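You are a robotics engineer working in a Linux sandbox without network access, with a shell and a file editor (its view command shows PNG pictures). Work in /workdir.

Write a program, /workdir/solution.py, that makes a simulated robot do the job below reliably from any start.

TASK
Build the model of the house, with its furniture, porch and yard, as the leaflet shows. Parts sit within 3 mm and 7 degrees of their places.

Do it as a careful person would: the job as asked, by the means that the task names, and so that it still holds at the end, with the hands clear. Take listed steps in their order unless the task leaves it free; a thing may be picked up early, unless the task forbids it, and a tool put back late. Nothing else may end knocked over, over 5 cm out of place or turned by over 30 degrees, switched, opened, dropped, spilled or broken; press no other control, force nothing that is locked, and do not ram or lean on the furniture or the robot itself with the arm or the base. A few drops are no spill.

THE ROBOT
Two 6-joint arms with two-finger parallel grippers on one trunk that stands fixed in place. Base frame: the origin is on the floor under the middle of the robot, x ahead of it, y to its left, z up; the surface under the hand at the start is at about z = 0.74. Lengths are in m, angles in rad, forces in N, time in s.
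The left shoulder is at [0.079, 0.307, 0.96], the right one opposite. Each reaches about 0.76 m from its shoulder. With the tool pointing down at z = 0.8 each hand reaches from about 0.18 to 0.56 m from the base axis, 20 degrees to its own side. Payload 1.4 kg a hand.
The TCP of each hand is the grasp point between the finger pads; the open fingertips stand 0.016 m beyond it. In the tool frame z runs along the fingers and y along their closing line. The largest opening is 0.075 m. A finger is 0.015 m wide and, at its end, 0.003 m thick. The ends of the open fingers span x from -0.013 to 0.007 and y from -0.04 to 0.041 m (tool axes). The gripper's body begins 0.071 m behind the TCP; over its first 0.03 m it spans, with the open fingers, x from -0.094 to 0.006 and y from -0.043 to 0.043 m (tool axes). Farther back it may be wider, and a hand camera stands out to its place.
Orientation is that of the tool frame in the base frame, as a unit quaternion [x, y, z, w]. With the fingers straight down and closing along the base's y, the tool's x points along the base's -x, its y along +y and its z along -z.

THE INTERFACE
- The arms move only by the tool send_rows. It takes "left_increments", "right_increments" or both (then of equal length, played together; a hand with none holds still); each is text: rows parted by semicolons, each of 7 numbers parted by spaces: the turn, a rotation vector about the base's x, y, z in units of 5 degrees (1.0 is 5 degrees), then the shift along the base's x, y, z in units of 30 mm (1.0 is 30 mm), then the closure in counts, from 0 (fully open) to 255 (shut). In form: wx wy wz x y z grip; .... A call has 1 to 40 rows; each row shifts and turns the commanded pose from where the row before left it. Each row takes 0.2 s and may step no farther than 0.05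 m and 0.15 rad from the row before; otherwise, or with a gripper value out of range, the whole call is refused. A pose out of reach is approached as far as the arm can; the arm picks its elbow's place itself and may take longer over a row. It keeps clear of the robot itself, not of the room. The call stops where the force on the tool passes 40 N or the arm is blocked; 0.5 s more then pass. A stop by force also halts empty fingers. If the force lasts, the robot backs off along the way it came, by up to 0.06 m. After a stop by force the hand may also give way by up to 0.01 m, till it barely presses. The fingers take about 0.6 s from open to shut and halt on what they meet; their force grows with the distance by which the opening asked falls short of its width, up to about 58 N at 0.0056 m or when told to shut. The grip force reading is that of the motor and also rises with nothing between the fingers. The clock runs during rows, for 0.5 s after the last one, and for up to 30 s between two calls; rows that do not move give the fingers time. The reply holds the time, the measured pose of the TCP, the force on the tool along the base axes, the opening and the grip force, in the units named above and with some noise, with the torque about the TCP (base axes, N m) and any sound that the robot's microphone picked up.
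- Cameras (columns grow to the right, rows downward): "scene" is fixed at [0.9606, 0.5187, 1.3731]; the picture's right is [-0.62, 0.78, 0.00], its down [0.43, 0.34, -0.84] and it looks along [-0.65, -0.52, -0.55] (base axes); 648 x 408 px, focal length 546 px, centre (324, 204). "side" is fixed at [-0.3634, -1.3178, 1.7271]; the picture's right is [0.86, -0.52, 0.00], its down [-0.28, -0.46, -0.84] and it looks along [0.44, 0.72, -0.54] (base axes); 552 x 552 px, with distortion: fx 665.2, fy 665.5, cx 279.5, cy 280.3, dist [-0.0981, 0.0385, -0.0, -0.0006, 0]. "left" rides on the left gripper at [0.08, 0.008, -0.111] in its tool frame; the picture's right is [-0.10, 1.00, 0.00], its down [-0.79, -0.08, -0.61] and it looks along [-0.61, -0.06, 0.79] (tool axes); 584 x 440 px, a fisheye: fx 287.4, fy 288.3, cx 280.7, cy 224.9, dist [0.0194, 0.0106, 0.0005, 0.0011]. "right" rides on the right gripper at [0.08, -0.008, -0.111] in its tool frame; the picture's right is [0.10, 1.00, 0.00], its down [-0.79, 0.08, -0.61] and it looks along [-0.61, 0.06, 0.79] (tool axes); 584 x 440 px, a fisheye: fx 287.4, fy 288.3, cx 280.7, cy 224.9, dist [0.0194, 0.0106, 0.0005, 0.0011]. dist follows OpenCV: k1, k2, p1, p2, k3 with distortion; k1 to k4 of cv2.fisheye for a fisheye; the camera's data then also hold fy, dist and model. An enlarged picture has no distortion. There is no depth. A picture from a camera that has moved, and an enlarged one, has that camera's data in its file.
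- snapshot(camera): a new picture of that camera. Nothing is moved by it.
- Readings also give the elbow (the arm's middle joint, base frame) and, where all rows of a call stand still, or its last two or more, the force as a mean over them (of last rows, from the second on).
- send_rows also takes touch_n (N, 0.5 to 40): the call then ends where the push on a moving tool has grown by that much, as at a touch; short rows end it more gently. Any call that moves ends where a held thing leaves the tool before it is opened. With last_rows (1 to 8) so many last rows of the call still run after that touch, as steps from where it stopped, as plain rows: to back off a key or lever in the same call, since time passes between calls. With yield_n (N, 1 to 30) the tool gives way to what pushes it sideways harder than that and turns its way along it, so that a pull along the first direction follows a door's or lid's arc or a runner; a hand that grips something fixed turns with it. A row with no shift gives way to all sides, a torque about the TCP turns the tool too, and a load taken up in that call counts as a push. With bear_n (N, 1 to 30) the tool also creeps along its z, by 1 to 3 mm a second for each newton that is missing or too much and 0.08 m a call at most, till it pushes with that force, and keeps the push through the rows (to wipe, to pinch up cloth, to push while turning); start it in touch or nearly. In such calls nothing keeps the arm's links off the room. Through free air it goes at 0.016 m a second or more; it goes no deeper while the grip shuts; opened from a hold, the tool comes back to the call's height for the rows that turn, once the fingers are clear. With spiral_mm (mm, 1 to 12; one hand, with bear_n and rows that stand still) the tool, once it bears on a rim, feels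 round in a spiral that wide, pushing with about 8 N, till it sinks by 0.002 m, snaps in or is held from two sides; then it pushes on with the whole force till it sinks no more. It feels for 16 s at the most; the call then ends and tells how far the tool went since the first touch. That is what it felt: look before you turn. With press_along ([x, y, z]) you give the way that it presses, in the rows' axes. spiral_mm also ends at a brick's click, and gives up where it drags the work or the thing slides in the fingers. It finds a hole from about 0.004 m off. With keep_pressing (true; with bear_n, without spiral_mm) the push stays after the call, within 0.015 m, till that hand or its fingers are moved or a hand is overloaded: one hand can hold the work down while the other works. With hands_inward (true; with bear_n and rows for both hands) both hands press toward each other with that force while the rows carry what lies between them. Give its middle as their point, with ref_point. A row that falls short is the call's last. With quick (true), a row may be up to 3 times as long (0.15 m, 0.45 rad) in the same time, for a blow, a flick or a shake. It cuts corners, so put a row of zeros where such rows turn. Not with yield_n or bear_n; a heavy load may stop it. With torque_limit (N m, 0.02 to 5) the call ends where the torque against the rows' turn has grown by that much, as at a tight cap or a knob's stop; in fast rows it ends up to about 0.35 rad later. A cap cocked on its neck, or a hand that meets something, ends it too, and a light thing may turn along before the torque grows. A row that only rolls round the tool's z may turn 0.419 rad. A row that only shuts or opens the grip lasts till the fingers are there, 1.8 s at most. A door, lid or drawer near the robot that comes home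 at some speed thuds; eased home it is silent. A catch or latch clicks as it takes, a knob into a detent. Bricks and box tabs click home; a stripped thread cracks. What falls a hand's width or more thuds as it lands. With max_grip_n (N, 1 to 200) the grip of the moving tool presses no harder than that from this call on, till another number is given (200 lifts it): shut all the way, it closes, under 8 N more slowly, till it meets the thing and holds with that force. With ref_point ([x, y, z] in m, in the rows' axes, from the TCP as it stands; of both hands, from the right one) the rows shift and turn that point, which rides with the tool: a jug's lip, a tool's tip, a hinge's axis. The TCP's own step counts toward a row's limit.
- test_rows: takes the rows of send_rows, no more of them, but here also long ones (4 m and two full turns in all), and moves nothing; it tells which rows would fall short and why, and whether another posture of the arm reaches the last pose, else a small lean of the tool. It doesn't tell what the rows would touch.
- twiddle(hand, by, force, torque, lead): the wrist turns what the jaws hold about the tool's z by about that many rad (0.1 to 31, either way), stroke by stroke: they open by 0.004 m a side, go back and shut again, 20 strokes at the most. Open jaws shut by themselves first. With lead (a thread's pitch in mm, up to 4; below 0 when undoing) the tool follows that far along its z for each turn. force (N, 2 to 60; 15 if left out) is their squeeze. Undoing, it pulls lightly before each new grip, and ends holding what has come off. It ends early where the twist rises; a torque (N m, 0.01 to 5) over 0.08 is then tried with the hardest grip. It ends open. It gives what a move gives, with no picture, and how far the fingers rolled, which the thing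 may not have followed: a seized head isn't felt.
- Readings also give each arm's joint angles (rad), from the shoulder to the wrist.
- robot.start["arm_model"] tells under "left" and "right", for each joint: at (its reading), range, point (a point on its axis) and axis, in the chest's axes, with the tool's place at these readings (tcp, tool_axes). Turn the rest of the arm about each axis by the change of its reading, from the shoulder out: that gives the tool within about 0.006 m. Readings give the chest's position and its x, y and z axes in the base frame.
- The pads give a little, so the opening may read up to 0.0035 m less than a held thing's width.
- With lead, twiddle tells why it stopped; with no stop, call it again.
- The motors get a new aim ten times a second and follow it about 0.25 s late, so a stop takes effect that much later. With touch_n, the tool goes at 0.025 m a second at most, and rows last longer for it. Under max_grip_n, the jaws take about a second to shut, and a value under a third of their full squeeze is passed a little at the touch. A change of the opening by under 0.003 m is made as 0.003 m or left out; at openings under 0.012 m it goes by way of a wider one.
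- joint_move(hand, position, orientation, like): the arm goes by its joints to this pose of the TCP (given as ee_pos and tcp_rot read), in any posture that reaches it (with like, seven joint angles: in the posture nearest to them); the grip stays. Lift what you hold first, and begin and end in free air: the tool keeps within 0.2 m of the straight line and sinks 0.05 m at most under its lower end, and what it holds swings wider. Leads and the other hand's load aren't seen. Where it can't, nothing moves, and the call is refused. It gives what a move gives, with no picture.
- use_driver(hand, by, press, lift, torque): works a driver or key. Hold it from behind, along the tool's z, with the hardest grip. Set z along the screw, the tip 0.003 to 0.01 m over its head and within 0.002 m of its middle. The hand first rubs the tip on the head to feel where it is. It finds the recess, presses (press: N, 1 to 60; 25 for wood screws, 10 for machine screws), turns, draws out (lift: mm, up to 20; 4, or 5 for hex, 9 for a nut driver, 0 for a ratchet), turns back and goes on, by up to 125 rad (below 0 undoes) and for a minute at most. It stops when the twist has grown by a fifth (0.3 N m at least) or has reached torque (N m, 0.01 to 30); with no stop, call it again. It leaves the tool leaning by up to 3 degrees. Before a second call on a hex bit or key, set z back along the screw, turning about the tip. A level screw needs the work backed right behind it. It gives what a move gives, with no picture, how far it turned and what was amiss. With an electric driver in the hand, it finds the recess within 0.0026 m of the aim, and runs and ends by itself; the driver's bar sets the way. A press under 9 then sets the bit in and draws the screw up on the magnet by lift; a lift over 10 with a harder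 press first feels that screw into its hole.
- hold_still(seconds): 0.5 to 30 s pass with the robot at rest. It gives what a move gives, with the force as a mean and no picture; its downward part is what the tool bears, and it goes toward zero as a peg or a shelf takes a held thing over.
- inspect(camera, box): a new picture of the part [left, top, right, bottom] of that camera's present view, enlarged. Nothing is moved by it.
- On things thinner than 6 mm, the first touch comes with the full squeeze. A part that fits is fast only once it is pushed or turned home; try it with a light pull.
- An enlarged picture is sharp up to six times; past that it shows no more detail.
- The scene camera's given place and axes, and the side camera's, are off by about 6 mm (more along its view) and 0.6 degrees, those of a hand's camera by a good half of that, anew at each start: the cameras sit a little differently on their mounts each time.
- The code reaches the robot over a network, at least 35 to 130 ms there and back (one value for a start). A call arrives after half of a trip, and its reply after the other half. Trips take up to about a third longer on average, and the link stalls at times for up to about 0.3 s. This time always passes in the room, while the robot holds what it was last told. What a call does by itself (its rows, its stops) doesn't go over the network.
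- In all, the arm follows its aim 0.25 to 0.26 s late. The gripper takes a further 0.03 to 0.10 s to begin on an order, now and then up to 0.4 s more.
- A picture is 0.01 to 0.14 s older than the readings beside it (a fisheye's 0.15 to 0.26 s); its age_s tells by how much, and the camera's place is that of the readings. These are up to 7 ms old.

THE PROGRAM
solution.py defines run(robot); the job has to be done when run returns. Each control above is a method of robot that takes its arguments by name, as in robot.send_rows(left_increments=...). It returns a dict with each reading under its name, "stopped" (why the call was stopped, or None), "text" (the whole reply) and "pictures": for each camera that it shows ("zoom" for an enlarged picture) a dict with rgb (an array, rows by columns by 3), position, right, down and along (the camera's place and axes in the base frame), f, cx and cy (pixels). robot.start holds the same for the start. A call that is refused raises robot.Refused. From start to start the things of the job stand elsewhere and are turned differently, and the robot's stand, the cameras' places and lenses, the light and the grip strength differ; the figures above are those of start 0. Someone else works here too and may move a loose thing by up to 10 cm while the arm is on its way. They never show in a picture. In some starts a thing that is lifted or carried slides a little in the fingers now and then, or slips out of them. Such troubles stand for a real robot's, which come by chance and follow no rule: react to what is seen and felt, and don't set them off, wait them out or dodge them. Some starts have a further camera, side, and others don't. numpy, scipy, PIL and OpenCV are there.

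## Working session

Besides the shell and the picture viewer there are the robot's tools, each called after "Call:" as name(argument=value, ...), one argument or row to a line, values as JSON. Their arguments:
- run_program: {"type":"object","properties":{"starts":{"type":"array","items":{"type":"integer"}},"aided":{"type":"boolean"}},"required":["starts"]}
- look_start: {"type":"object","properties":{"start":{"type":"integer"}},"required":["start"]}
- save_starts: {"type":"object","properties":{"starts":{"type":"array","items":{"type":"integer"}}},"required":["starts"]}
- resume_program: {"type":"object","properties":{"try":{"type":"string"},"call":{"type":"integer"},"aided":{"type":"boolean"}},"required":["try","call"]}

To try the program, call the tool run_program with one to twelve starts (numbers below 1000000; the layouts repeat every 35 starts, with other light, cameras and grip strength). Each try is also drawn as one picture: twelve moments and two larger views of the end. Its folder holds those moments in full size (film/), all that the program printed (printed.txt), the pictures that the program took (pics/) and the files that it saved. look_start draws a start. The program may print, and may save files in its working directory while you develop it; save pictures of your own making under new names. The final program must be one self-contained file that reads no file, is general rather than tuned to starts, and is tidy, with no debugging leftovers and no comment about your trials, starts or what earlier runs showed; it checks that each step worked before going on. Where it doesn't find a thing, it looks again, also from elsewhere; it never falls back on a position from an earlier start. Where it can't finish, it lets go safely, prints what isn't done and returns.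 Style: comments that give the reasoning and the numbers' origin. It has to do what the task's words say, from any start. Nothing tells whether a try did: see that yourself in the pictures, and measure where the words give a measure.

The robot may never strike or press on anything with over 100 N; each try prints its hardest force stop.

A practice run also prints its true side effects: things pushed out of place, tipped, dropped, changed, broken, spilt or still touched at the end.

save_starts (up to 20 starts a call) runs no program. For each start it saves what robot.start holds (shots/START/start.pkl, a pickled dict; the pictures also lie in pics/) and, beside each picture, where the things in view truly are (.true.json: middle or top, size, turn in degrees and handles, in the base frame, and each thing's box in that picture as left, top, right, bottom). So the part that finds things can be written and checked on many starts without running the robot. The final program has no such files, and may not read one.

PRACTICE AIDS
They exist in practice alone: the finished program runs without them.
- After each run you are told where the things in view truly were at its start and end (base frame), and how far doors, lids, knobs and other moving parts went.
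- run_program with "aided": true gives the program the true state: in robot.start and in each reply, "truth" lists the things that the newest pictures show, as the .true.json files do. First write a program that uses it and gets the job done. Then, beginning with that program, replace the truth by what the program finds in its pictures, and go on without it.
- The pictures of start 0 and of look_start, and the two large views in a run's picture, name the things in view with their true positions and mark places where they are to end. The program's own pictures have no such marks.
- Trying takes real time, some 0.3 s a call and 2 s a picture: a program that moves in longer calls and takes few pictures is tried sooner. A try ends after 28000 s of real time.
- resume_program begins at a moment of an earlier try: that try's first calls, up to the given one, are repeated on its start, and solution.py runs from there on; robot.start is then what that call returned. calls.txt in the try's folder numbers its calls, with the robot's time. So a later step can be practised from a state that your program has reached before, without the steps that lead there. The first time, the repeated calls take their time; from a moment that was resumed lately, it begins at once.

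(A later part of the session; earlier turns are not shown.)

```bash
cd /workdir/dev; cat h_build.py
```

```text
# ----------------------------------------------------------------------------------------------
# Handling: taking a part and putting it down, each watched and checked.
# ----------------------------------------------------------------------------------------------

GRIP = 35           # N
HOVER = 4 * MM      # a part is lined up this far above each gate
PECK = 5.5 * MM     # and then lowered this far past it; on the rim, these soft joints make about 4 N of that
CHAMFER = 1 * MM    # a part that is farther than this past a gate isn't on its rim
ALIGNED = 1.1 * MM  # the holes leave 1.25 mm a side
CENTRED = 0.7 * MM  # about one small move in three ends this near its aim
TRIES = 3           # after so many troubles with a held part, it is set down and taken afresh


def in_hand(part):
    """How a part may sit in the fingers: the pads fix it but for a slide and a turn between them."""
    return spread((0.4, 6, 0.4), (2.5, 0.35, 3), part.local[:3, 3] - Z * Kind.PINCH)


class Placing:
    """An arm, the part that it holds, and the seat and way round that this is to go into."""

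    def __init__(self, arm, seat, turn):
        self.arm, self.part, self.seat, self.turn = arm, arm.load, seat, turn
        self.watchers, self.shift = [arm], np.eye(4)

    def tool(self, height):
        """The tool's pose that has the part this high over its seat."""
        return self.seat.above(height) @ self.shift @ self.turn @ inv(self.part.local)

    def errors(self):
        return self.part.corners - apply(self.seat.T @ self.shift @ self.turn, self.part.shape.corners)

    @property
    def height(self):
        return self.errors()[:, 2].max()

    @property
    def aside(self):
        return np.sqrt(np.mean(length(self.errors()[:, :2]) ** 2))


class Handler(Scene):
    def roomiest(self, arm, tools, openings, obstacles):
        """The first of these openings that leaves the fingers 3 mm of room at the tool poses, or else the last."""
        q = arm.joints(np.array(tools))
        openings = np.minimum(openings, WIDEST)
        return next((opening for opening in openings if arm.clearance(q, opening, obstacles).min() > 3 * MM), openings[-1])

    def retreat(self, arm):
        """Draw the open fingers off what they are round, the way that gets them clearest."""
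        start = arm.hand.T
        along = start[:3, 2]
        shifts = np.array([unit(-along + aside) * distance for distance in (0.045, 0.03, 0.02)
                           for aside in (0, 0.6 * Z, *np.outer((0.5, -0.5, 1.5, -1.5), start[:3, 0]))])
        q = arm.joints(shifted(start, shifts[:, None] * np.linspace(0.2, 1, 5)[:, None]))
        room, apart = (arm.clearance(q.reshape(-1, 6), arm.opening, bodies).reshape(len(q), -1) for bodies in (self.obstacles(), arm.other.bodies()))
        worth = (3 * room.min(1) + room[:, -1].clip(None, 0.015) + 2 * apart.min(1).clip(None, 0)
                 + 0.005 * (unit(shifts) @ -along) + slack(q).min(1).clip(None, 0))
        arm.glide(shifted(start, shifts[worth.argmax()]))

    def release(self, arm):
        """Open as wide as there is room, so that the fingers leave without brushing the part."""
        obstacles = [thing for thing in self.obstacles(arm.load) if thing not in (TOP, self.tray, self.base)]
        obstacles += arm.other.bodies() if arm.other.load else []
        arm.load = None
        arm.open(self.roomiest(arm, [arm.hand.T], arm.opening + MM + LEAVE_GAP * np.array([3, 2, 1.5, 1]), obstacles))
        self.retreat(arm)

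    def prepare(self, arm, opening):
        """Change the opening where the fingers sweep nothing: after a retreat they may still stand round or beside a part."""
        obstacles, fingers = self.obstacles() + arm.other.bodies(), HAND_SLIDES[:, 1] != 0
        sweep = hand_points(np.linspace(arm.opening, min(opening, WIDEST), 9))[:, fingers]
        tools = np.array([way for d in (0, 0.02, 0.04, 0.07, 0.1) for way in (shifted(arm.hand.T, Z * d), backed(arm.hand.T, d))])
        free = gaps(apply(tools, sweep.reshape(-1, 3)), 0, obstacles).min(1) > 6 * MM
        if not free[0]:
            q = arm.joints(tools)
            free &= (slack(q) > 0) & (arm.clearance(q, arm.opening, obstacles) > 3 * MM)
            self.go(arm, q[free.argmax()] if free.any() else PARKED)
        arm.open(opening)

    def grasp(self, arm, part, grasp, width):
        """Shut the fingers on a part, wherever it stands, or in the other hand."""
        giver, planned = arm.other if arm.other.load is part else None, part.T
        part.shunned.append(grasp)  # unless it works
        self.prepare(arm, width + TAKE_GAP)
        self.travel(arm, arm.joints(backed(planned @ grasp)))
        # It may have been moved while the arm was on its way. One view tells its height and lean
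        # poorly, so those are held to what is known.
        doubt = in_hand(part) if giver else spread((0.5, 0.5, 2), (2, 2, 0.4), planned[:3, 3] - part.middle)
        views = self.pictures(self.arms if giver else [arm], part.corners, 0.05)
        if part.misses or sum(len(view.edges_of(part, self.things)[0]) for view in views) < 25:  # the fingers hide it
            views += self.overlook(part.corners)
        if not self.measure(views, part, doubt, reach=4 * MM) or not giver and self.face_about(views, part):
            part.misses += 1
            self.doubts |= {} if giver else {part: 1}
            raise Trouble(f'the {part.kind.name} does not show before the {arm.name} hand')
        if not giver and any(thing.near(part, 0.05) for thing in self.doubtful):
            raise Trouble(f'things are not as they were round the {part.kind.name}')
        goal = part.T @ grasp
        if np.isinf(rate(arm, goal[None, None], width + TAKE_GAP, self.obstacles(part), -0.04)):
            raise NoWay(f'the {part.kind.name} needs another grasp')
        arm.settle(backed(goal), 3 * MM, 1)
        arm.glide(backed(goal, 2 * MM))
        arm.settle(goal, 1.1 * MM)
        arm.shut(GRIP)
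        # The pads give, so the opening reads a little short.
        if not -3.5 * MM < arm.opening - width < 2 * MM:
            self.doubts |= {} if giver else {part: 1}
            arm.open(max(width + TAKE_GAP, arm.opening + LEAVE_GAP))
            self.retreat(arm)
            raise Trouble(f'the fingers missed the {part.kind.name}')
        part.shunned.pop()
        arm.load, part.squared, part.misses, part.failures = part, inv(grasp), 0, 0
        part.attach(arm.hand)
        part.square()

    def take(self, arm, part, grasp, width):
        """Pick a part up, or take it from the other hand."""
        self.grasp(arm, part, grasp, width)
        if arm.other.load is part:
            self.release(arm.other)
        else:
            arm.glide(shifted(arm.hand.T, Z * (part.kind.depth + 12 * MM)))

    def attend(self, placing, heights):
        """Bring the other hand's camera to bear on the seat, out of the way of the arm at these heights."""
        arm, seat = placing.arm, placing.seat
        swept = [body for h in heights for body in arm.bodies(arm.joints(placing.tool(h)), arm.opening + LEAVE_GAP)]
        if self.face([arm.other], seat.middle, [arm.camera.T], seat, swept):
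            placing.watchers.append(arm.other)

    def watch(self, placing):
        """Measure the held part against its seat."""
        part, seat = placing.part, placing.seat
        points = np.vstack([part.corners, seat.corners[seat.shape.corners[:, 2] <= 0]])
        views = self.pictures(placing.watchers, points)
        if seat.gates[0] or len(views) < 2 or part.failures:  # one camera alone tells little of how far off things are
            views += self.overlook(points)
        part.square()
        shown = self.measure(views, part, in_hand(part), [seat.parent])
        if self.face_about(views, part):
            part.squared = part.squared @ at(yaw=180)
            raise Trouble(f'the {part.kind.name} is held the other way round')
        if not shown and (part.failures < 2 * TRIES or seat.gates[0]):  # on level ground it can be set down unseen
            raise Trouble(f'the {part.kind.name} does not show in the {placing.arm.name} hand')
        if not self.doubts.keys().isdisjoint(seat.lineage()):
            raise Trouble(f'the place of the {part.kind.name} has moved')

    def way_in(self, seat, part, gate):
        """The shift that gives a part room at a gate made by other parts, which stand as their play lets them."""
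        neighbours = [thing for thing in self.things if thing.parent is seat.parent and thing is not part]
        if seat.kind is PORCH and gate:
            tops = [apply(inv(seat.T) @ thing.T, Z * COLUMN.shape.high[2]) for thing in neighbours if thing.kind is COLUMN]
            return pose(p=np.mean(tops, 0) * (1, 1, 0))
        shifts = lattice(np.linspace(-1.2, 1.2, 13), np.linspace(-1.2, 1.2, 13), 0)
        room = gaps(apply(seat.above(gate - 5 * MM) @ shifts, part.shape.skin(4 * MM)), 0, neighbours, 1.5 * MM).min(1)
        return shifts[(room - 0.1 * length(shifts[:, :3, 3])).argmax()]

    def thread(self, placing, gate):
        """Get the part through a gate. Each move ends about a millimetre off, so it may take some tries."""
        arm, inside = placing.arm, gate - PECK / 2
        for _ in range(8):
            self.watch(placing)
            if placing.height < inside:
                return
            far = arm.miss(placing.tool(gate + HOVER)) > 4 * ALIGNED
            if placing.height > gate - CHAMFER:
                arm.settle(placing.tool(gate + HOVER), ALIGNED, 5)
                if far:
                    continue
            lag = arm.lag
            arm.glide(placing.tool(gate - PECK))
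            if inside < placing.height < gate - CHAMFER:  # it is in, and friction has held the arm back
                arm.glide(placing.tool(gate - PECK))
            if placing.height > inside:
                arm.glide(placing.tool(gate + HOVER), lag=lag)
        raise Trouble(f'the {placing.part.kind.name} did not go in')

    def set_down(self, placing):
        """Centre the part just over its seat, let go, and see how it sits."""
        arm, part, seat = placing.arm, placing.part, placing.seat
        if seat in self.seats:
            # Half of the play of what it is on is made up for.
            placing.shift = pose(p=apply(inv(seat.T), seat.ideal[:3, 3]) * (0.5, 0.5, 0)) @ BIAS.get(seat.kind, np.eye(4))
        for tries in range(9):
            if placing.height < seat.kind.drop and (placing.aside < CENTRED or tries > 5 or seat not in self.seats):
                break
            if not arm.glide(placing.tool(0.5 * MM - 0.2 * MM * tries), 0.8 if tries else 1):
                break
        if placing.height > seat.kind.drop + MM:
            raise Trouble(f'the {seat.kind.name} does not go down')
        self.place(part, seat.landing(part))
        self.release(arm)
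        shown = self.measure(self.pictures(placing.watchers, part.corners), part, part.play, [seat.parent])
        self.place(part, part.T)
        if not shown or not seat.holds(part):
            self.doubts[part] = 1

    def put(self, arm, seat, turn):
        """Bring the held part to a seat and into it, watched by both hands' cameras."""
        placing, part, kind = Placing(arm, seat, turn), arm.load, seat.kind
        # The house may be moved while the arm is on its way, so the part comes in above all of it if it can.
        near = seat.gates[0] + OVERHEAD
        skyline = max(thing.corners[:, 2].max() for thing in self.things if seat.lineage()[-1] in thing.lineage())
        tops = np.linspace(max(near, skyline - seat.T[2, 3] + kind.depth + 10 * MM), near, 5)
        costs = rate(arm, np.array([[placing.tool(top)] for top in tops]), arm.opening, self.obstacles(part), SPARES[0])
        top = tops[np.r_[np.isfinite(costs[:-1]), True].argmax()]
        self.travel(arm, arm.joints(placing.tool(top)))
        self.attend(placing, (top, near, 0))
        self.watch(placing)
        if any(thing.near(seat, 0.05) for thing in self.doubtful):
            raise Trouble(f'things are not as they were round the place of the {kind.name}')
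        if np.isinf(put_costs(arm, seat, (turn @ inv(part.local))[None], np.array([arm.opening + MM]),
                              self.obstacles(part), -0.04, kind.drop)[0, 0]):
            raise NoWay(f'the {kind.name} sits askew in the fingers')
        arm.settle(placing.tool(top), 3 * MM, 1)
        try:
            for number, gate in enumerate(seat.gates):
                placing.shift = self.way_in(seat, part, gate)
                # Between close neighbours the way down is made in short steps, each put right.
                for height in np.linspace(placing.height, gate + HOVER, 4 if number else 2)[1:]:
                    arm.glide(placing.tool(height))
                    arm.settle(placing.tool(height), 1.5 * ALIGNED, 1)
                    if placing.height > height + 6 * MM:
                        raise Trouble(f'the {kind.name} is caught on its way down')
                if gate:
                    self.thread(placing, gate)
                else:
                    self.watch(placing)
            self.set_down(placing)
        except Trouble as trouble:
            if arm.load and not isinstance(trouble, Stopped):
                arm.glide(shifted(arm.hand.T, Z * max(near - placing.height, 5 * MM)))
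            raise

    def reseat(self, seat, part):
        """Move a part within the play of its seat, without lifting it. Says whether a hand could get at it."""
        grasps, widths, costs = part.kind.grasps
        costs = np.array([take_costs(arm, part.kind, part.T, grasps, widths, self.obstacles(part)) + costs[:, None] for arm in self.arms])
        if np.isinf(costs.min()):
            return False
        a, i, k = np.unravel_index(costs.argmin(), costs.shape)
        arm, turn = self.arms[a], seat.way_round(part)
        self.grasp(arm, part, part.kind.turns[k] @ grasps[i], widths[i])
        placing = Placing(arm, seat, turn)
        try:
            self.attend(placing, (0,))
            self.watch(placing)
            self.set_down(placing)
        finally:
            if arm.load:
                self.place(part, part.T)
                self.release(arm)
        return True

    def put_right(self, seat, part):
        """Look closely at a part that seems to sit badly, and move it if it does."""
        if self.confirm(part) and seat.holds(part) and not seat.true(part):
            part.reseats += 1
            part.buried = not self.reseat(seat, part) and not seat.tolerates(part)


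# ----------------------------------------------------------------------------------------------
# Building: one move at a time, each chosen from how things stand now.
# ----------------------------------------------------------------------------------------------

PATIENCE = 16  # troubles in a row, without a step gained, before the job is given up
SETBACKS = Trouble, ValueError  # the latter is numpy's answer to a fit or a plan that has degenerated
# The house is looked over before and after the walls are covered, and at the end: after so many steps.
INSPECTIONS = {number + after for number, (kind, _, _) in enumerate(STEPS) if kind in (FLOOR, ROOF) for after in (0, 1)} | {len(STEPS)}


class Builder(Handler):
    inspected = None  # how many steps were done when the house was last looked over
    cleared = ()      # the parts set aside for the present step, so that none is moved round and round

    @property
    def held(self):
        return next((arm.load for arm in self.arms if arm.load), None)

    @property
    def done(self):
        """The parts of the steps that are done, from the first on."""
        return list(itertools.takewhile(lambda part: part and not part.buried, map(self.sitter, self.seats)))

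    def spots(self, part, fall=None):
        """Places to set a part down: free holders that fit it, and level room that no seat needs.

        It stands there firmly, or, given a fall (mm), is held any way up and that high above.
        """
        kind, others = part.kind, self.obstacles(part)
        spots = [Seat(kind, T, self.tray) for kinds, T in SLOTS if kind in kinds]
        spots = [spot for spot in spots if gaps(spot.corners + Z * kind.depth, 0, [o for o in others if o is not self.tray]).min() > 3 * MM]
        tops = [(self.base, 130, 100, 0), (self.tray, 175, 450, 0)]
        tops += [(floor, 66, 46, 11) for floor in self.done if floor.kind is FLOOR and floor is not part]
        rests = np.array(kind.rests[:kind.stands] if fall is None else kind.rests)
        for top, x, y, z in tops if len(rests) else ():
            local = at(RANDOM.uniform(-x, x, 2000), RANDOM.uniform(-y, y, 2000), z, RANDOM.uniform(0, 360, 2000)) @ RANDOM.choice(rests, 2000)
            local = local[(np.abs(apply(local, kind.shape.corners)[..., :2]) < (x * MM, y * MM)).all((1, 2))][:600]
            skin = apply(top.T @ local, kind.shape.skin(8 * MM))
            holes = [seat for seat in self.seats if seat.parent is top and seat.local[2, 3] < (z + 1) * MM]
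            free = ((gaps(skin + Z * 3 * MM, 0, [top]).min(1) > 2.5 * MM) & (gaps(skin, 0, holes).min(1) > 0)
                    & (gaps(skin, 0, [o for o in others if o not in (top, TOP, self.tray)]).min(1) > 6 * MM))
            spots += [Seat(kind, at(z=fall or 0) @ T, top, (0,)) for T in local[free][:60]]
        # Both hands reach best straight ahead of the robot.
        return sorted(spots, key=lambda spot: length(spot.middle[:2] - (0.36, 0)) + 0.15 * RANDOM.random())

    def above(self, body, lowest, highest):
        """The parts, other than those of finished steps, that a body would meet between these lifts."""
        def depth(one, other):
            return -gaps(apply(one.T, one.shape.skin(4 * MM)), 0, [other]).min()

        swept, but = [Body(body.shape, shifted(body.T, Z * lift)) for lift in np.linspace(lowest, highest, 5)], (body, self.held, *self.done)
        return [part for part in self.parts[1:] if part in self.things and part not in but
                and any(max(depth(part, other), depth(other, part)) > 2.2 * MM for other in swept)]

    def uppermost(self, part):
        """The part itself if it can be lifted, or else the one that has to come off it first."""
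        def foot(body):
            return body.corners[:, 2].min()

        riders = [rider for rider in self.above(part, 6 * MM, 20 * MM) + self.riders(part) if foot(rider) > foot(part)]
        return self.uppermost(max(riders, key=foot)) if riders else part

    def plan(self, part, seat, ignored=(), fall=None):
        """The next move toward a seat; with less room to spare if there is no other way."""
        for spare in SPARES:
            with contextlib.suppress(NoWay):
                return next_move(self.arms, part, seat, lambda: self.spots(part, fall), self.obstacles(part, *ignored), spare)
        return None

    def in_the_way(self, part, seat, others):
        """The hand as it would take a part if these others were gone, and those of them that it would meet."""
        move = self.plan(part, seat, others)
        if not move:
            return [], []
        _, arm, grasp, width = move
        q = arm.joints(np.array(approach(part.T @ grasp)))
        return arm.bodies(q[0], width + TAKE_GAP)[3:4], [other for other in others if arm.clearance(q, width + TAKE_GAP, [other]).min() < 2 * MM]

    def plan_aside(self, part, shunned=(), fall=None):
        """The next move that gets a part away from these places, best to where later steps won't hem it in."""
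        later = [seat for seat in self.seats[len(self.done):] if seat.parent in self.things]
        spots = [spot for spot in self.spots(part, fall) if gaps(spot.corners, 0, shunned, 0.05).min() > 0.03]
        spots.sort(key=lambda spot: gaps(spot.corners, 0, later, 0.05).min() < 0.045)
        for spot, spare in itertools.product(spots[:25] + spots[25::5], SPARES[::2]):
            with contextlib.suppress(NoWay):
                return next_move(self.arms, part, spot, None, self.obstacles(part), spare)
        return None

    def plan_lay(self, part):
        """For a part that can't be stood anywhere: lay it down, and let go as low as the fingers get."""
        return next(filter(None, (self.plan_aside(part, fall=fall) for fall in (0, 6, 12, 18))), None)

    def perform(self, part, action, arm, *rest):
        if action == 'take':
            self.take(arm, part, *rest)
        elif action == 'put':
            self.put(arm, *rest)
        else:
            self.travel(arm, rest[0])
            self.take(rest[1], part, *rest[2:])

    def advance(self, seat):
        """One move toward filling a seat: with its part, or with what is in the way of that."""
        loose = [part for part in self.parts[1:] if part in self.things and part not in self.done]
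        fitting = [part for part in loose if part.kind is seat.kind]
        fitting.sort(key=lambda part: (not part.buried, part is not self.held, any(self.sitter(other) is part for other in self.seats),
                                       length(part.middle - seat.middle)))
        blockers = [part for part in self.above(seat, 0, seat.gates[0] + OVERHEAD) if part is not fitting[0]]
        if fitting[0].buried and not blockers and not self.held:
            fitting[0].buried = False
            return None
        held, weary = self.held, self.held and self.held.failures >= TRIES
        move = weary and self.plan_aside(held)
        if move:
            self.perform(held, *move)
            held.shunned.append(inv(held.squared))
            self.doubts |= dict.fromkeys((held, seat.parent), 1)
            return None
        for part in [] if blockers or fitting[0].buried else fitting:
            if self.held is part or not self.held and self.uppermost(part) is part:
                move = self.plan(part, seat)
                if move:
                    return self.perform(part, *move)
        wanted, others = [seat, fitting[0]], [part for part in loose if part not in fitting]
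        neighbours = [part for part in others if part not in self.cleared and any(part.near(place, place.shape.radius + 0.03) for place in wanted)]
        neighbours.sort(key=lambda part: min(length(part.middle - place.middle) for place in wanted))
        if not (held or blockers or fitting[0].buried):
            hand, blockers = self.in_the_way(fitting[0], seat, [part for part in others if self.cleared.count(part) < 3])
            wanted += hand
        for part in [held] if held else map(self.uppermost, blockers + neighbours):
            move = self.plan_aside(part, [place for place in wanted if place is not part]) or weary and self.plan_lay(part)
            if move:
                self.perform(part, *move)
                self.cleared += () if self.held else (part,)
                return None
        return self.unstall(fitting[0], seat)

    def unstall(self, part, seat):
        """No move is in sight. The part is looked at again; if that doesn't help, it is laid elsewhere, to offer other grasps."""
        part.stalls += 1
        if 2 < part.stalls < 12 and (self.held is part or not (self.held or part.buried) and self.uppermost(part) is part):
            move = self.plan(part, seat, fall=0) or self.plan_lay(part)
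            if move:
                return self.perform(part, *move)
        if not self.held:
            self.doubts[part] = 1
            part.lost = part.score < SURE and not part.seated  # it may be a mere likeness
        raise NoWay(f'no grasp brings the {seat.kind.name} to its place')

    def recover(self, arm):
        """After a stop: see whether the load is still there, and doubt all that the hand may have hit."""
        part, arm.load = arm.load, None
        arm.send([arm.aim], rest=3)
        if part and arm.opening > Arm.EMPTY:
            arm.load = part
        elif part:
            part.attach(None)
            part.lost = True
        tips = arm.hand.T[:3, 3]
        for thing in self.parts:
            if thing in self.things and thing is not self.held and gaps(tips[None], 0, [thing], 0.1)[0] < 0.04:
                self.doubts[thing] = 1

    def step(self):
        """Clear up a doubt, look for what is missing, or make a move. Says whether there is more to do."""
        done = self.done
        seat = self.seats[len(done)] if len(done) < len(self.seats) else None
        doubtful = [part for part in self.doubtful if part is not self.held]
        # A part that a later step needs may yet turn up; only the present step's can't be done without.
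        needed = self.base.lost or seat and all(part not in self.things or part in done for part in self.parts if part.kind is seat.kind)
        untrue = [(place, part) for place, part in zip(self.seats, done) if part.reseats < 3 and not place.true(part)]
        if doubtful:
            self.confirm(max(doubtful, key=lambda part: part.shape.radius))
        elif needed or any(part.searches < 2 for part in self.missing):
            self.seek()
            if self.missing:
                raise Trouble('not found: ' + ', '.join(part.kind.name for part in self.missing))
        elif untrue and not self.held:
            self.put_right(*untrue[0])
        elif self.inspected != len(done) and not self.held and len(done) in INSPECTIONS:
            self.inspected = len(done)
            self.inspect()
        elif seat:
            self.advance(seat)
        else:
            return False
        return True

    def build(self):
        troubles, best, stopped = 0, 0, None
        for _ in range(30 * len(self.seats)):
            try:
                if stopped:
                    self.recover(stopped)
                    stopped = None
                if not self.step():
                    return
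            except SETBACKS as trouble:
                print(f'Step {len(self.done) + 1}: {trouble}.')
                troubles, stopped = troubles + 1, getattr(trouble, 'arm', None)
                if self.held:
                    self.held.failures += 1
            if len(self.done) > best:
                troubles, best, self.cleared = 0, len(self.done), ()
                for arm in self.arms:
                    arm.wary = 0
            if troubles > PATIENCE:
                return

    def finish(self):
        """Set down what is still held, and take the hands away."""
        for _ in range(3):
            with contextlib.suppress(*SETBACKS):
                move = self.held and (self.plan_aside(self.held) or self.plan_lay(self.held))
                if move:
                    self.perform(self.held, *move)
        for arm in self.arms:
            with contextlib.suppress(*SETBACKS):
                if arm.load:
                    # With no place for it, it is lowered till it is just clear of what is under it.
                    drops = np.arange(0, 0.3, 0.004)
                    q = arm.joints(shifted(arm.hand.T, -drops[:, None] * Z))
                    free = (slack(q) > 0) & (arm.clearance(q, arm.opening, self.obstacles(arm.load), arm.cargo) > 0)
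                    arm.follow(q[:max(1, free.argmin())], 0.016)
                    self.release(arm)
                self.park(arm)


def run(robot):
    builder = Builder(robot)
    for _ in range(4):
        try:
            builder.survey()
        except SETBACKS as trouble:
            print(f'Looking round: {trouble}.')
            builder.finish()
            builder.forget()
        else:
            builder.build()
            break
    builder.finish()
    undone = [seat.kind.name for seat in builder.seats if not builder.sitter(seat)]
    print('Not in place: ' + ', '.join(undone) + '.' if undone else 'The house is built.')
```

```bash
cd /workdir/dev; cat c_arm.py
```

```text
# ----------------------------------------------------------------------------------------------
# The arms. Link lengths are those of robot.start["arm_model"]; the locked third joint is left out.
# ----------------------------------------------------------------------------------------------

SIDES = {'left': 1, 'right': -1}
DOWN = np.diag([-1.0, 1.0, -1.0])       # the tool pointing straight down
WRIST = np.array([-0.044, 0, -0.1663])  # where the last two axes meet, in the tool's frame
# The joints' ranges less 0.08 rad, since the controller cuts rows short 0.04 rad before the ends.
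# The elbow also keeps 0.3 rad from straight (0.24), where the arm gets weak and unsteady.
LOWEST = np.array([-1.4, -1.45, 0.55, -1.45, 0.3, -1.98])
HIGHEST = np.array([1.9, 1.98, 2.85, 1.45, 2.84, 1.98])
LEVERS = np.array([0.45, 0.45, 0.35, 0.25, 0.2, 0.12])  # about how far the hand's parts go per radian
WIDEST = 0.075
PARKED = np.array([-0.6, -0.05, 1.85, 1.3, np.pi / 2, 0])  # an idle arm waits high up, out to its own side

# A finger's sections, measured with the other hand's camera: height above the TCP, front and back
# along the tool's x, and the outer face's distance from half the opening.
FINGER = np.array(((-15.2, 6.4, -4, 3), (-4, 7, -15, 5), (7, 7, -25, 6.8), (16, 7, -33, 9.3), (25, 7, -41, 13.3),
                   (42, 7, -57, 20.4), (52, 7, -86.3, 24.5), (60, 7, -92, 24.5)))


def finger_ring(h, opening=0, count=2):
    """Points round a finger at height h. Its inner face leans by 3 degrees, so it pinches with its end."""
    front, back, outer = (np.interp(h, FINGER[:, 0], column) for column in FINGER.T[1:])
    return np.array([(x, opening / 2 + y, -h) for x in np.linspace(front, back, count) for y in (0.049 * (h + 16), outer)])


def finger_solids(opening, sections=len(FINGER)):
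    return [Solid(np.vstack([finger_ring(h, opening) for h in pair]) * (1, side, 1))
            for side in (-1, 1) for pair in itertools.pairwise(FINGER[:sections, 0])]


RAIL = Shape([box((-100, 7), 124, (-92, -56))])


@functools.cache
def hand_shape(opening):
    """Fingers (opening in mm), rail, wrist, and the camera on its stalk."""
    return Shape(finger_solids(opening) + RAIL.solids + [lathe(((58, -92), (66, -220)), None, (-44, 0), 8),
                                                         box((-15, 80), 24, (-131, -117)), box((68, 94), 40, (-125, -99))])


def hand_balls():
    """The hand as balls (x, y, z, radius, side of the finger), with more margin away from the tips."""
    balls = [(x, y * side, z, 1 + 0.04 * (h + 15), side) for side in (-1, 1)
             for h, count in ((-15.2, 3), (-10, 4), (-4, 5), (2, 5), (9, 5), (17, 5), (27, 5), (39, 6), (52, 7))
             for x, y, z in finger_ring(h, 0, count)]
    balls += [(x, y, -77, 20, 0) for x in (-86, -60, -34, -8) for y in (-50, -25, 0, 25, 50)]
    balls += [(-44, 0, z, 38, 0) for z in (-110, -140, -170, -200)]
    balls += [(x, 0, -123, 15, 0) for x in (5, 25, 45, 62)] + [(80, 0, -111, 29, 0)]
    balls = np.array(balls)
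    return balls[:, :3] * MM, balls[:, 3] * MM, balls[:, 4:] * Y / 2


HAND_POINTS, HAND_RADII, HAND_SLIDES = hand_balls()


def hand_points(opening):
    return HAND_POINTS + HAND_SLIDES * np.asarray(opening)[..., None, None]


# The upper arm, forearm and wrist link in their joints' frames, as shapes and as rows of balls.
LINK_SHAPES = [Shape([box(*spans)]) for spans in ((70, 80, (-40, 300)), ((-40, 285), 76, (-35, 95)), (80, 80, (-110, 35)))]
LINK_POINTS = [np.linspace(a, b, n) * MM for a, b, n in (((0, 0, 130), (0, 0, 264), 3), ((30, 0, 55), (245, 0, 55), 5),
                                                         ((0, 0, -20), (0, 0, -74), 2))]
LINK_RADIUS = 0.055
# The robot's own platform, shoulders and mast.
TRUNK = [Body(Shape([solid]), np.eye(4)) for solid in (
    box((-200, 156), 960, (700, 855)), *(lathe(((122, 850), (122, 1010)), None, (60, y), 12) for y in (-300, 300)),
    lathe(((90, 850), (90, 1600)), None, (-35, 0), 8))]


class Keepout(Body):
    """A part of the robot where its controller believes it to be, which can be centimetres off the truth."""
    MARGIN = 9 * MM  # what the controller keeps clear, as test_rows tells


def link_frames(side, q, stretch=np.zeros(3)):
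    """The frames of the six joints and of the tool."""
    q, s = np.moveaxis(q, -1, 0), np.moveaxis(stretch, -1, 0)[..., None]
    steps = ((2, -side * q[0], (0.06, 0.3 * side, 0.96)),
             (1, q[1], 0.02 * X + s[0] * Y),
             (1, q[2] - np.pi / 2, (0.264 + s[1]) * Z),
             (1, q[3] - np.pi / 2, (0.245 + s[2]) * X + 0.06 * Z),
             (0, side * (q[4] - np.pi / 2), -0.074 * Z),
             (2, side * q[5], (0, 0, 0)))
    frames = list(itertools.accumulate((pose(about(axis, radians), shift) for axis, radians, shift in steps), np.matmul))
    return frames + [frames[-1] @ pose(DOWN, -DOWN @ WRIST)]


def joints_for(side, T):
    """Joint angles for a tool pose. Out of reach, the elbow's angle comes out below its range."""
    x, y, z = np.moveaxis(apply(T, WRIST) - (0.06, 0.3 * side, 0.96), -1, 0)
    azimuth = np.arctan2(y, x)
    M = about(2, -azimuth) @ T[..., :3, :3] @ DOWN
    pitch, roll = np.arctan2(M[..., 0, 2], M[..., 2, 2]), np.arctan2(M[..., 1, 0], M[..., 1, 1])
    swing = -np.arcsin(np.clip(M[..., 1, 2], -1, 1))
    r, z = np.hypot(x, y) - 0.02 + 0.074 * np.sin(pitch), z + 0.074 * np.cos(pitch)
    upper, fore = 0.264, np.hypot(0.245, 0.06)
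    bend = np.arccos(np.clip((r * r + z * z - upper ** 2 - fore ** 2) / (2 * upper * fore), -1, 1))
    shoulder = np.arctan2(r, z) - np.arctan2(fore * np.sin(bend), upper + fore * np.cos(bend))
    elbow = bend + np.arctan2(0.06, 0.245)
    return np.stack([-side * azimuth, shoulder, elbow, pitch + np.pi - shoulder - elbow,
                     side * swing + np.pi / 2, side * roll], -1)


def slack(q):
    """How far (rad) the nearest joint is from the end of its range; negative beyond it."""
    return np.minimum(q - LOWEST, HIGHEST - q).min(-1)


def read_tool(reply, name):
    return pose(Rotation.from_quat(reply[name + '_tcp_rot']).as_matrix(), reply[name + '_ee_pos'])


def read_joints(reply, name):
    """The joint angles come rounded to 1 mrad; the TCP's place, good to 0.1 mm, sharpens them."""
    q = np.delete(reply[name + '_joint angles'], 2)
    tools = link_frames(SIDES[name], q + np.vstack([np.zeros(6), 1e-5 * np.eye(6)]))[-1]
    weights = 1 / six(0.035, 0.06)
    J = difference(tools[1:], tools[0]).T / 1e-5 * weights[:, None]
    return q + np.linalg.solve(J.T @ J + np.eye(6) / 0.3e-3 ** 2, J.T @ (difference(read_tool(reply, name), tools[0]) * weights))


# What a hand's camera mostly looks at, in its own frame; and the fixed camera.
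FIELD, FAR_FIELD = Shape([box(160, 160, (180, 300))]), Shape([box(250, 250, (900, 1100))])


def camera_pose(picture):
    u, _, v = np.linalg.svd(np.c_[picture['right'], picture['down'], picture['along']])
    return pose(u @ v, picture['position'])


class Calibration:
    """Where a hand's camera truly is for given joint readings: a Kalman filter fed by the pictures.

    The unknowns: the stand of the arm, the joints' zeros, their sag under the arm's weight, their
    play, three link lengths, the camera's mount, and a drift that is forgotten as the joints move.
    """
    STAND, ZERO, SAG, PLAY, LINKS, MOUNT, DRIFT = (slice(a, b) for a, b in itertools.pairwise((0, 6, 12, 18, 24, 27, 33, 39)))
    WANDER = 0.08 * DEG
    NOISE = spread(0.03, 0.12)

    def __init__(self, side, mount, q):
        self.side, self.mount, self.q = side, mount, q
        self.state, self.play = np.zeros(39), np.zeros(6)
        self.covariance = np.diag(np.r_[
            six((1.2, 1.2, 2), (25, 25, 8)), np.full(6, 2.0) * DEG, np.r_[0, 0.1, 0.15, 0.8, 0.8, 0] * DEG,
            np.full(6, 0.08) * DEG, np.full(3, 1.5) * MM, six(0.5, 3.5), np.full(6, self.WANDER)] ** 2)

    def follow(self, q):
        """Take note of a new reading."""
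        step = q - self.q
        self.play = np.clip(self.play + step / (0.12 * DEG), -1, 1)
        keep = np.ones(39)
        keep[self.DRIFT] = np.exp(-np.abs(step) / 0.05 - length(step) / 0.5 - 0.02)
        self.state *= keep
        self.covariance = self.covariance * np.outer(keep, keep) + np.diag((1 - keep ** 2) * self.WANDER ** 2)
        self.q = q

    def weights(self, q):
        """The torque (N m) of the links' weight at each joint, with guessed masses: only its course matters."""
        frames = link_frames(self.side, q)
        masses = ((1.0, (0, 0, 0.13)), (1.0, (0.12, 0, 0.05)), (0.45, (0, 0, -0.05)), (0.4, (0, 0, -0.02)), (0.7, (0, 0, -0.08)))
        loads = [(mass, apply(frame, centre)) for (mass, centre), frame in zip(masses, frames[1:6])]
        torques = np.zeros(q.shape)
        for j in range(1, 5):
            axis = frames[j][..., :3, 1] if j < 4 else frames[j][..., :3, 0] * self.side
            arm = sum(mass * (centre - frames[j][..., :3, 3]) for mass, centre in loads[j - 1:])
            torques[..., j] = 9.81 * (arm[..., 0] * axis[..., 1] - arm[..., 1] * axis[..., 0])
        return torques

    def frames(self, q, s):
        """The true frames of the links and, last, of the camera, were the unknowns s."""
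        true = q + s[..., self.ZERO] + s[..., self.SAG] * self.weights(q) + s[..., self.PLAY] * self.play + s[..., self.DRIFT]
        shoulder = at(60, 300 * self.side, 960)
        stand = nudged(shoulder, s[..., self.STAND]) @ inv(shoulder)
        frames = link_frames(self.side, true, s[..., self.LINKS])
        return [stand @ frame for frame in (*frames[1:4], frames[-1] @ (self.mount @ nudged(np.eye(4), s[..., self.MOUNT])))]

    def predict(self):
        """The camera's pose now, its covariance, and its derivatives by the unknowns."""
        poses = self.frames(self.q, self.state + np.vstack([np.zeros(39), 1e-5 * np.eye(39)]))[-1]
        J = difference(poses[1:], poses[0]).T / 1e-5
        return poses[0], J @ self.covariance @ J.T + self.NOISE, J

    def learn(self, seen, covariance):
        """Take over the pose and covariance that a fit made of the prediction."""
        T, expected, J = self.predict()
        gain = self.covariance @ J.T @ np.linalg.inv(expected)
        self.state += gain @ difference(seen, T)
        self.covariance -= gain @ (expected - covariance) @ gain.T
        self.covariance = (self.covariance + self.covariance.T) / 2


class Arm:
    """One arm: where it truly is, what it holds, and how it is moved."""
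    # About how far (rad) each joint stays behind its command by friction, seen in slow sweeps.
    DEAD_BAND = np.array([1.5, 5.5, 3, 4.5, 3.5, 3]) * 1e-3
    EMPTY = 1.5 * MM  # the thinnest part has 5 mm, and the pads give by 3.5 mm at most
    STRAIN = 15 * MM  # in free air, friction changes the tool's lag by up to 13 mm; more means that it presses

    def __init__(self, robot, name):
        self.robot, self.name, self.side = robot, name, SIDES[name]
        self.q = self.aim = read_joints(robot.start, name)
        self.grip, self.load, self.other, self.trend = 0, None, None, np.zeros(6)
        self.hand = Body(None, None)
        self.free_lag = self.lag  # as it was after the last way through free air
        self.trail = [self.q]  # the corners of its last ways
        self.wary = 0  # a further margin, after the controller has cut a move short
        self.forget()
        self.take_reading(robot.start)

    def forget(self):
        """Back to what the robot says of itself."""
        mount = inv(read_tool(self.robot.start, self.name)) @ camera_pose(self.robot.start['pictures'][self.name])
        self.calibration, self.hand.local = Calibration(self.side, mount, self.q), inv(mount)
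        self.update()

    def take_reading(self, reply):
        self.q, self.opening = read_joints(reply, self.name), reply[self.name + '_opening']
        self.calibration.follow(self.q)
        self.hand.shape = hand_shape(round(self.opening / MM))
        self.update()

    def update(self):
        """A new body for the camera, so that older pictures keep the pose they were taken from."""
        *links, camera = self.calibration.frames(self.q, self.calibration.state)
        self.hand.parent = self.camera = Body(FIELD, camera)
        self.links = [Body(shape, T) for shape, T in zip(LINK_SHAPES, links)]

    @property
    def parked(self):
        return np.allclose(self.q, PARKED, atol=0.06)

    @property
    def lag(self):
        """How far the joints are behind their command, less friction's share: by weight, or by what is in the way."""
        return self.aim - self.q - self.DEAD_BAND * self.trend

    @property
    def cargo(self):
        """Points all over what it holds, in the tool's frame."""
        return apply(self.load.local, self.load.shape.skin(8 * MM)) if self.load else None

    def cameras(self, q):
        """The true pose of the camera at these readings."""
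        return self.calibration.frames(q, self.calibration.state)[-1]

    def tool(self, q):
        return self.cameras(q) @ self.hand.local

    def joints(self, T, rounds=3):
        """The readings at which the tool truly stands at T."""
        q = joints_for(self.side, T)
        for _ in range(rounds):
            q = joints_for(self.side, link_frames(self.side, q)[-1] @ inv(self.tool(q)) @ T)
        return q

    def bodies(self, q=None, opening=None):
        """The links and the hand, as they are or as they would be; truly, and then by the readings."""
        q, opening = (self.q, self.opening) if q is None else (q, opening)
        shapes = [*LINK_SHAPES, hand_shape(round(min(opening, WIDEST) / MM))]
        *links, camera = self.calibration.frames(q, self.calibration.state)
        read = link_frames(self.side, q)
        return [*map(Body, shapes, [*links, camera @ self.hand.local]), *map(Keepout, shapes, [*read[1:4], read[-1]])]

    def clearances(self, q, opening, obstacles, load=None):
        """How far the hand, the links and a load (points in the tool's frame) stay from each obstacle, and from what the controller guards."""
        *links, camera = self.calibration.frames(q, self.calibration.state)
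        tool, read, hand = camera @ self.hand.local, link_frames(self.side, q), hand_points(opening)
        guarded = [body for body in obstacles if isinstance(body, Keepout)]
        real = [body for body in obstacles if not isinstance(body, Keepout)]

        def balls(frames):
            return np.concatenate([apply(T, points) for T, points in zip(frames, LINK_POINTS)], 1)

        truly = [(apply(tool, hand), HAND_RADII, real + TRUNK), (balls(links), LINK_RADIUS, real)]
        truly += [] if load is None else [(apply(tool, load), 0, real + TRUNK)]
        believed = [(apply(read[-1], hand), HAND_RADII + Keepout.MARGIN, guarded + TRUNK),
                    (balls(read[1:4]), LINK_RADIUS + Keepout.MARGIN, guarded + TRUNK[-1:])]
        return np.hstack([least_gaps(*check) for check in truly] + [least_gaps(*check) - self.wary for check in believed])

    def clearance(self, *arguments):
        return self.clearances(*arguments).min(1)

    def send(self, aims, rest=1, **options):
        """Lead the command through these joint angles, a row each, and then rest some rows."""
        tools = link_frames(self.side, np.vstack([self.aim, *aims] + [aims[-1]] * rest))[-1]
        rows = [' '.join(f'{v:.5f}' for v in step) + f' {self.grip}' for step in difference(tools[1:], tools[:-1]) / six(5, 30)]
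        for step in np.diff([self.aim, *aims], axis=0):
            self.trend = np.clip(self.trend + step / self.DEAD_BAND, -1, 1)
        self.aim = aims[-1]
        for start in range(0, len(rows), 40):
            try:
                reply = self.robot.send_rows(**{self.name + '_increments': ';'.join(rows[start:start + 40])}, **options)
                self.take_reading(reply)
                self.other.take_reading(reply)
                reason = reply['stopped'] or 'out of reach' in reply['text'] and 'a pose was out of reach'
                self.wary = min(self.wary + 6 * MM * ('would meet' in reply['text']), 18 * MM)
            except self.robot.Refused as refusal:
                reason = refusal
            if reason or self.load and self.opening < self.EMPTY:
                # After a stop, or a row that fell short, the command is back where the arm is.
                self.aim, self.trend = self.q, np.zeros(6)
                raise Stopped(self, reason or 'its fingers are empty')

    def follow(self, path, speed=0.04, lag=None):
        """Go along a line of joint readings, at speed metres a row, setting off and arriving gently.

        The command leads by the present lag, or by the one given, and by friction's share. That
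        flips where a joint turns back by more than the 2 mrad that it scatters anyway.
        """
        steps = np.diff([self.q, *path], axis=0)
        headings = list(itertools.accumulate(steps / 1e-3, lambda heading, step: np.clip(heading + step, -1, 1), initial=self.trend))
        path = np.vstack([self.aim, path + (self.lag if lag is None else lag) + self.DEAD_BAND * headings[1:]])
        legs = np.diff(path, axis=0)
        # A row may turn the tool by 0.15 rad at most. Very short rows get lost, so a short move is one row.
        rows = np.r_[0, np.cumsum(np.maximum(np.abs(legs) @ LEVERS / speed, np.abs(legs).sum(1) / 0.14) + 1e-9)]
        count = int(np.ceil(rows[-1])) + 2 * (rows[-1] > 1)
        pace = np.minimum(1, np.minimum(np.arange(1, count + 1), np.arange(count, 0, -1)) / 2)
        marks = np.cumsum(pace) / pace.sum() * rows[-1]
        self.send(np.array([np.interp(marks, rows, column) for column in path.T]).T)

    def glide(self, goal, share=1.0, lag=None):
        """Take the tool to goal, or this share of the way, in a straight line. Says whether it went freely."""
        start = self.hand.T
        self.follow(self.joints(nudged(start, np.linspace(0, share, 9)[1:, None] * difference(goal, start))), 0.016, lag)
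        # Move after move against something would build up a hard push, so the command is taken back.
        pressing = self.miss(self.tool(self.q + self.lag - self.free_lag)) > self.STRAIN
        if pressing:
            self.follow([self.q], 0.016, self.free_lag)
        return not pressing

    def miss(self, goal):
        """How far the fingertips and the load are from where goal has them. Height counts for less."""
        points = np.vstack([Z * Kind.PINCH, *([apply(self.load.local, self.load.shape.corners)] if self.load else [])])
        return length((apply(self.hand.T, points) - apply(goal, points)) * (1, 1, 0.6)).max()

    def settle(self, goal, tolerance, tries=4):
        """Each move ends up to some millimetres off, by friction; make up for that by the readings."""
        for _ in range(tries):
            if self.miss(goal) < tolerance or not self.glide(goal, 0.75):
                break

    def open(self, opening):
        self.grip = int(round(255 * (1 - min(opening, WIDEST) / WIDEST)))
        self.send([self.aim])

    def shut(self, force):
        self.grip = 255
        self.send([self.aim], rest=3, max_grip_n=force)
```

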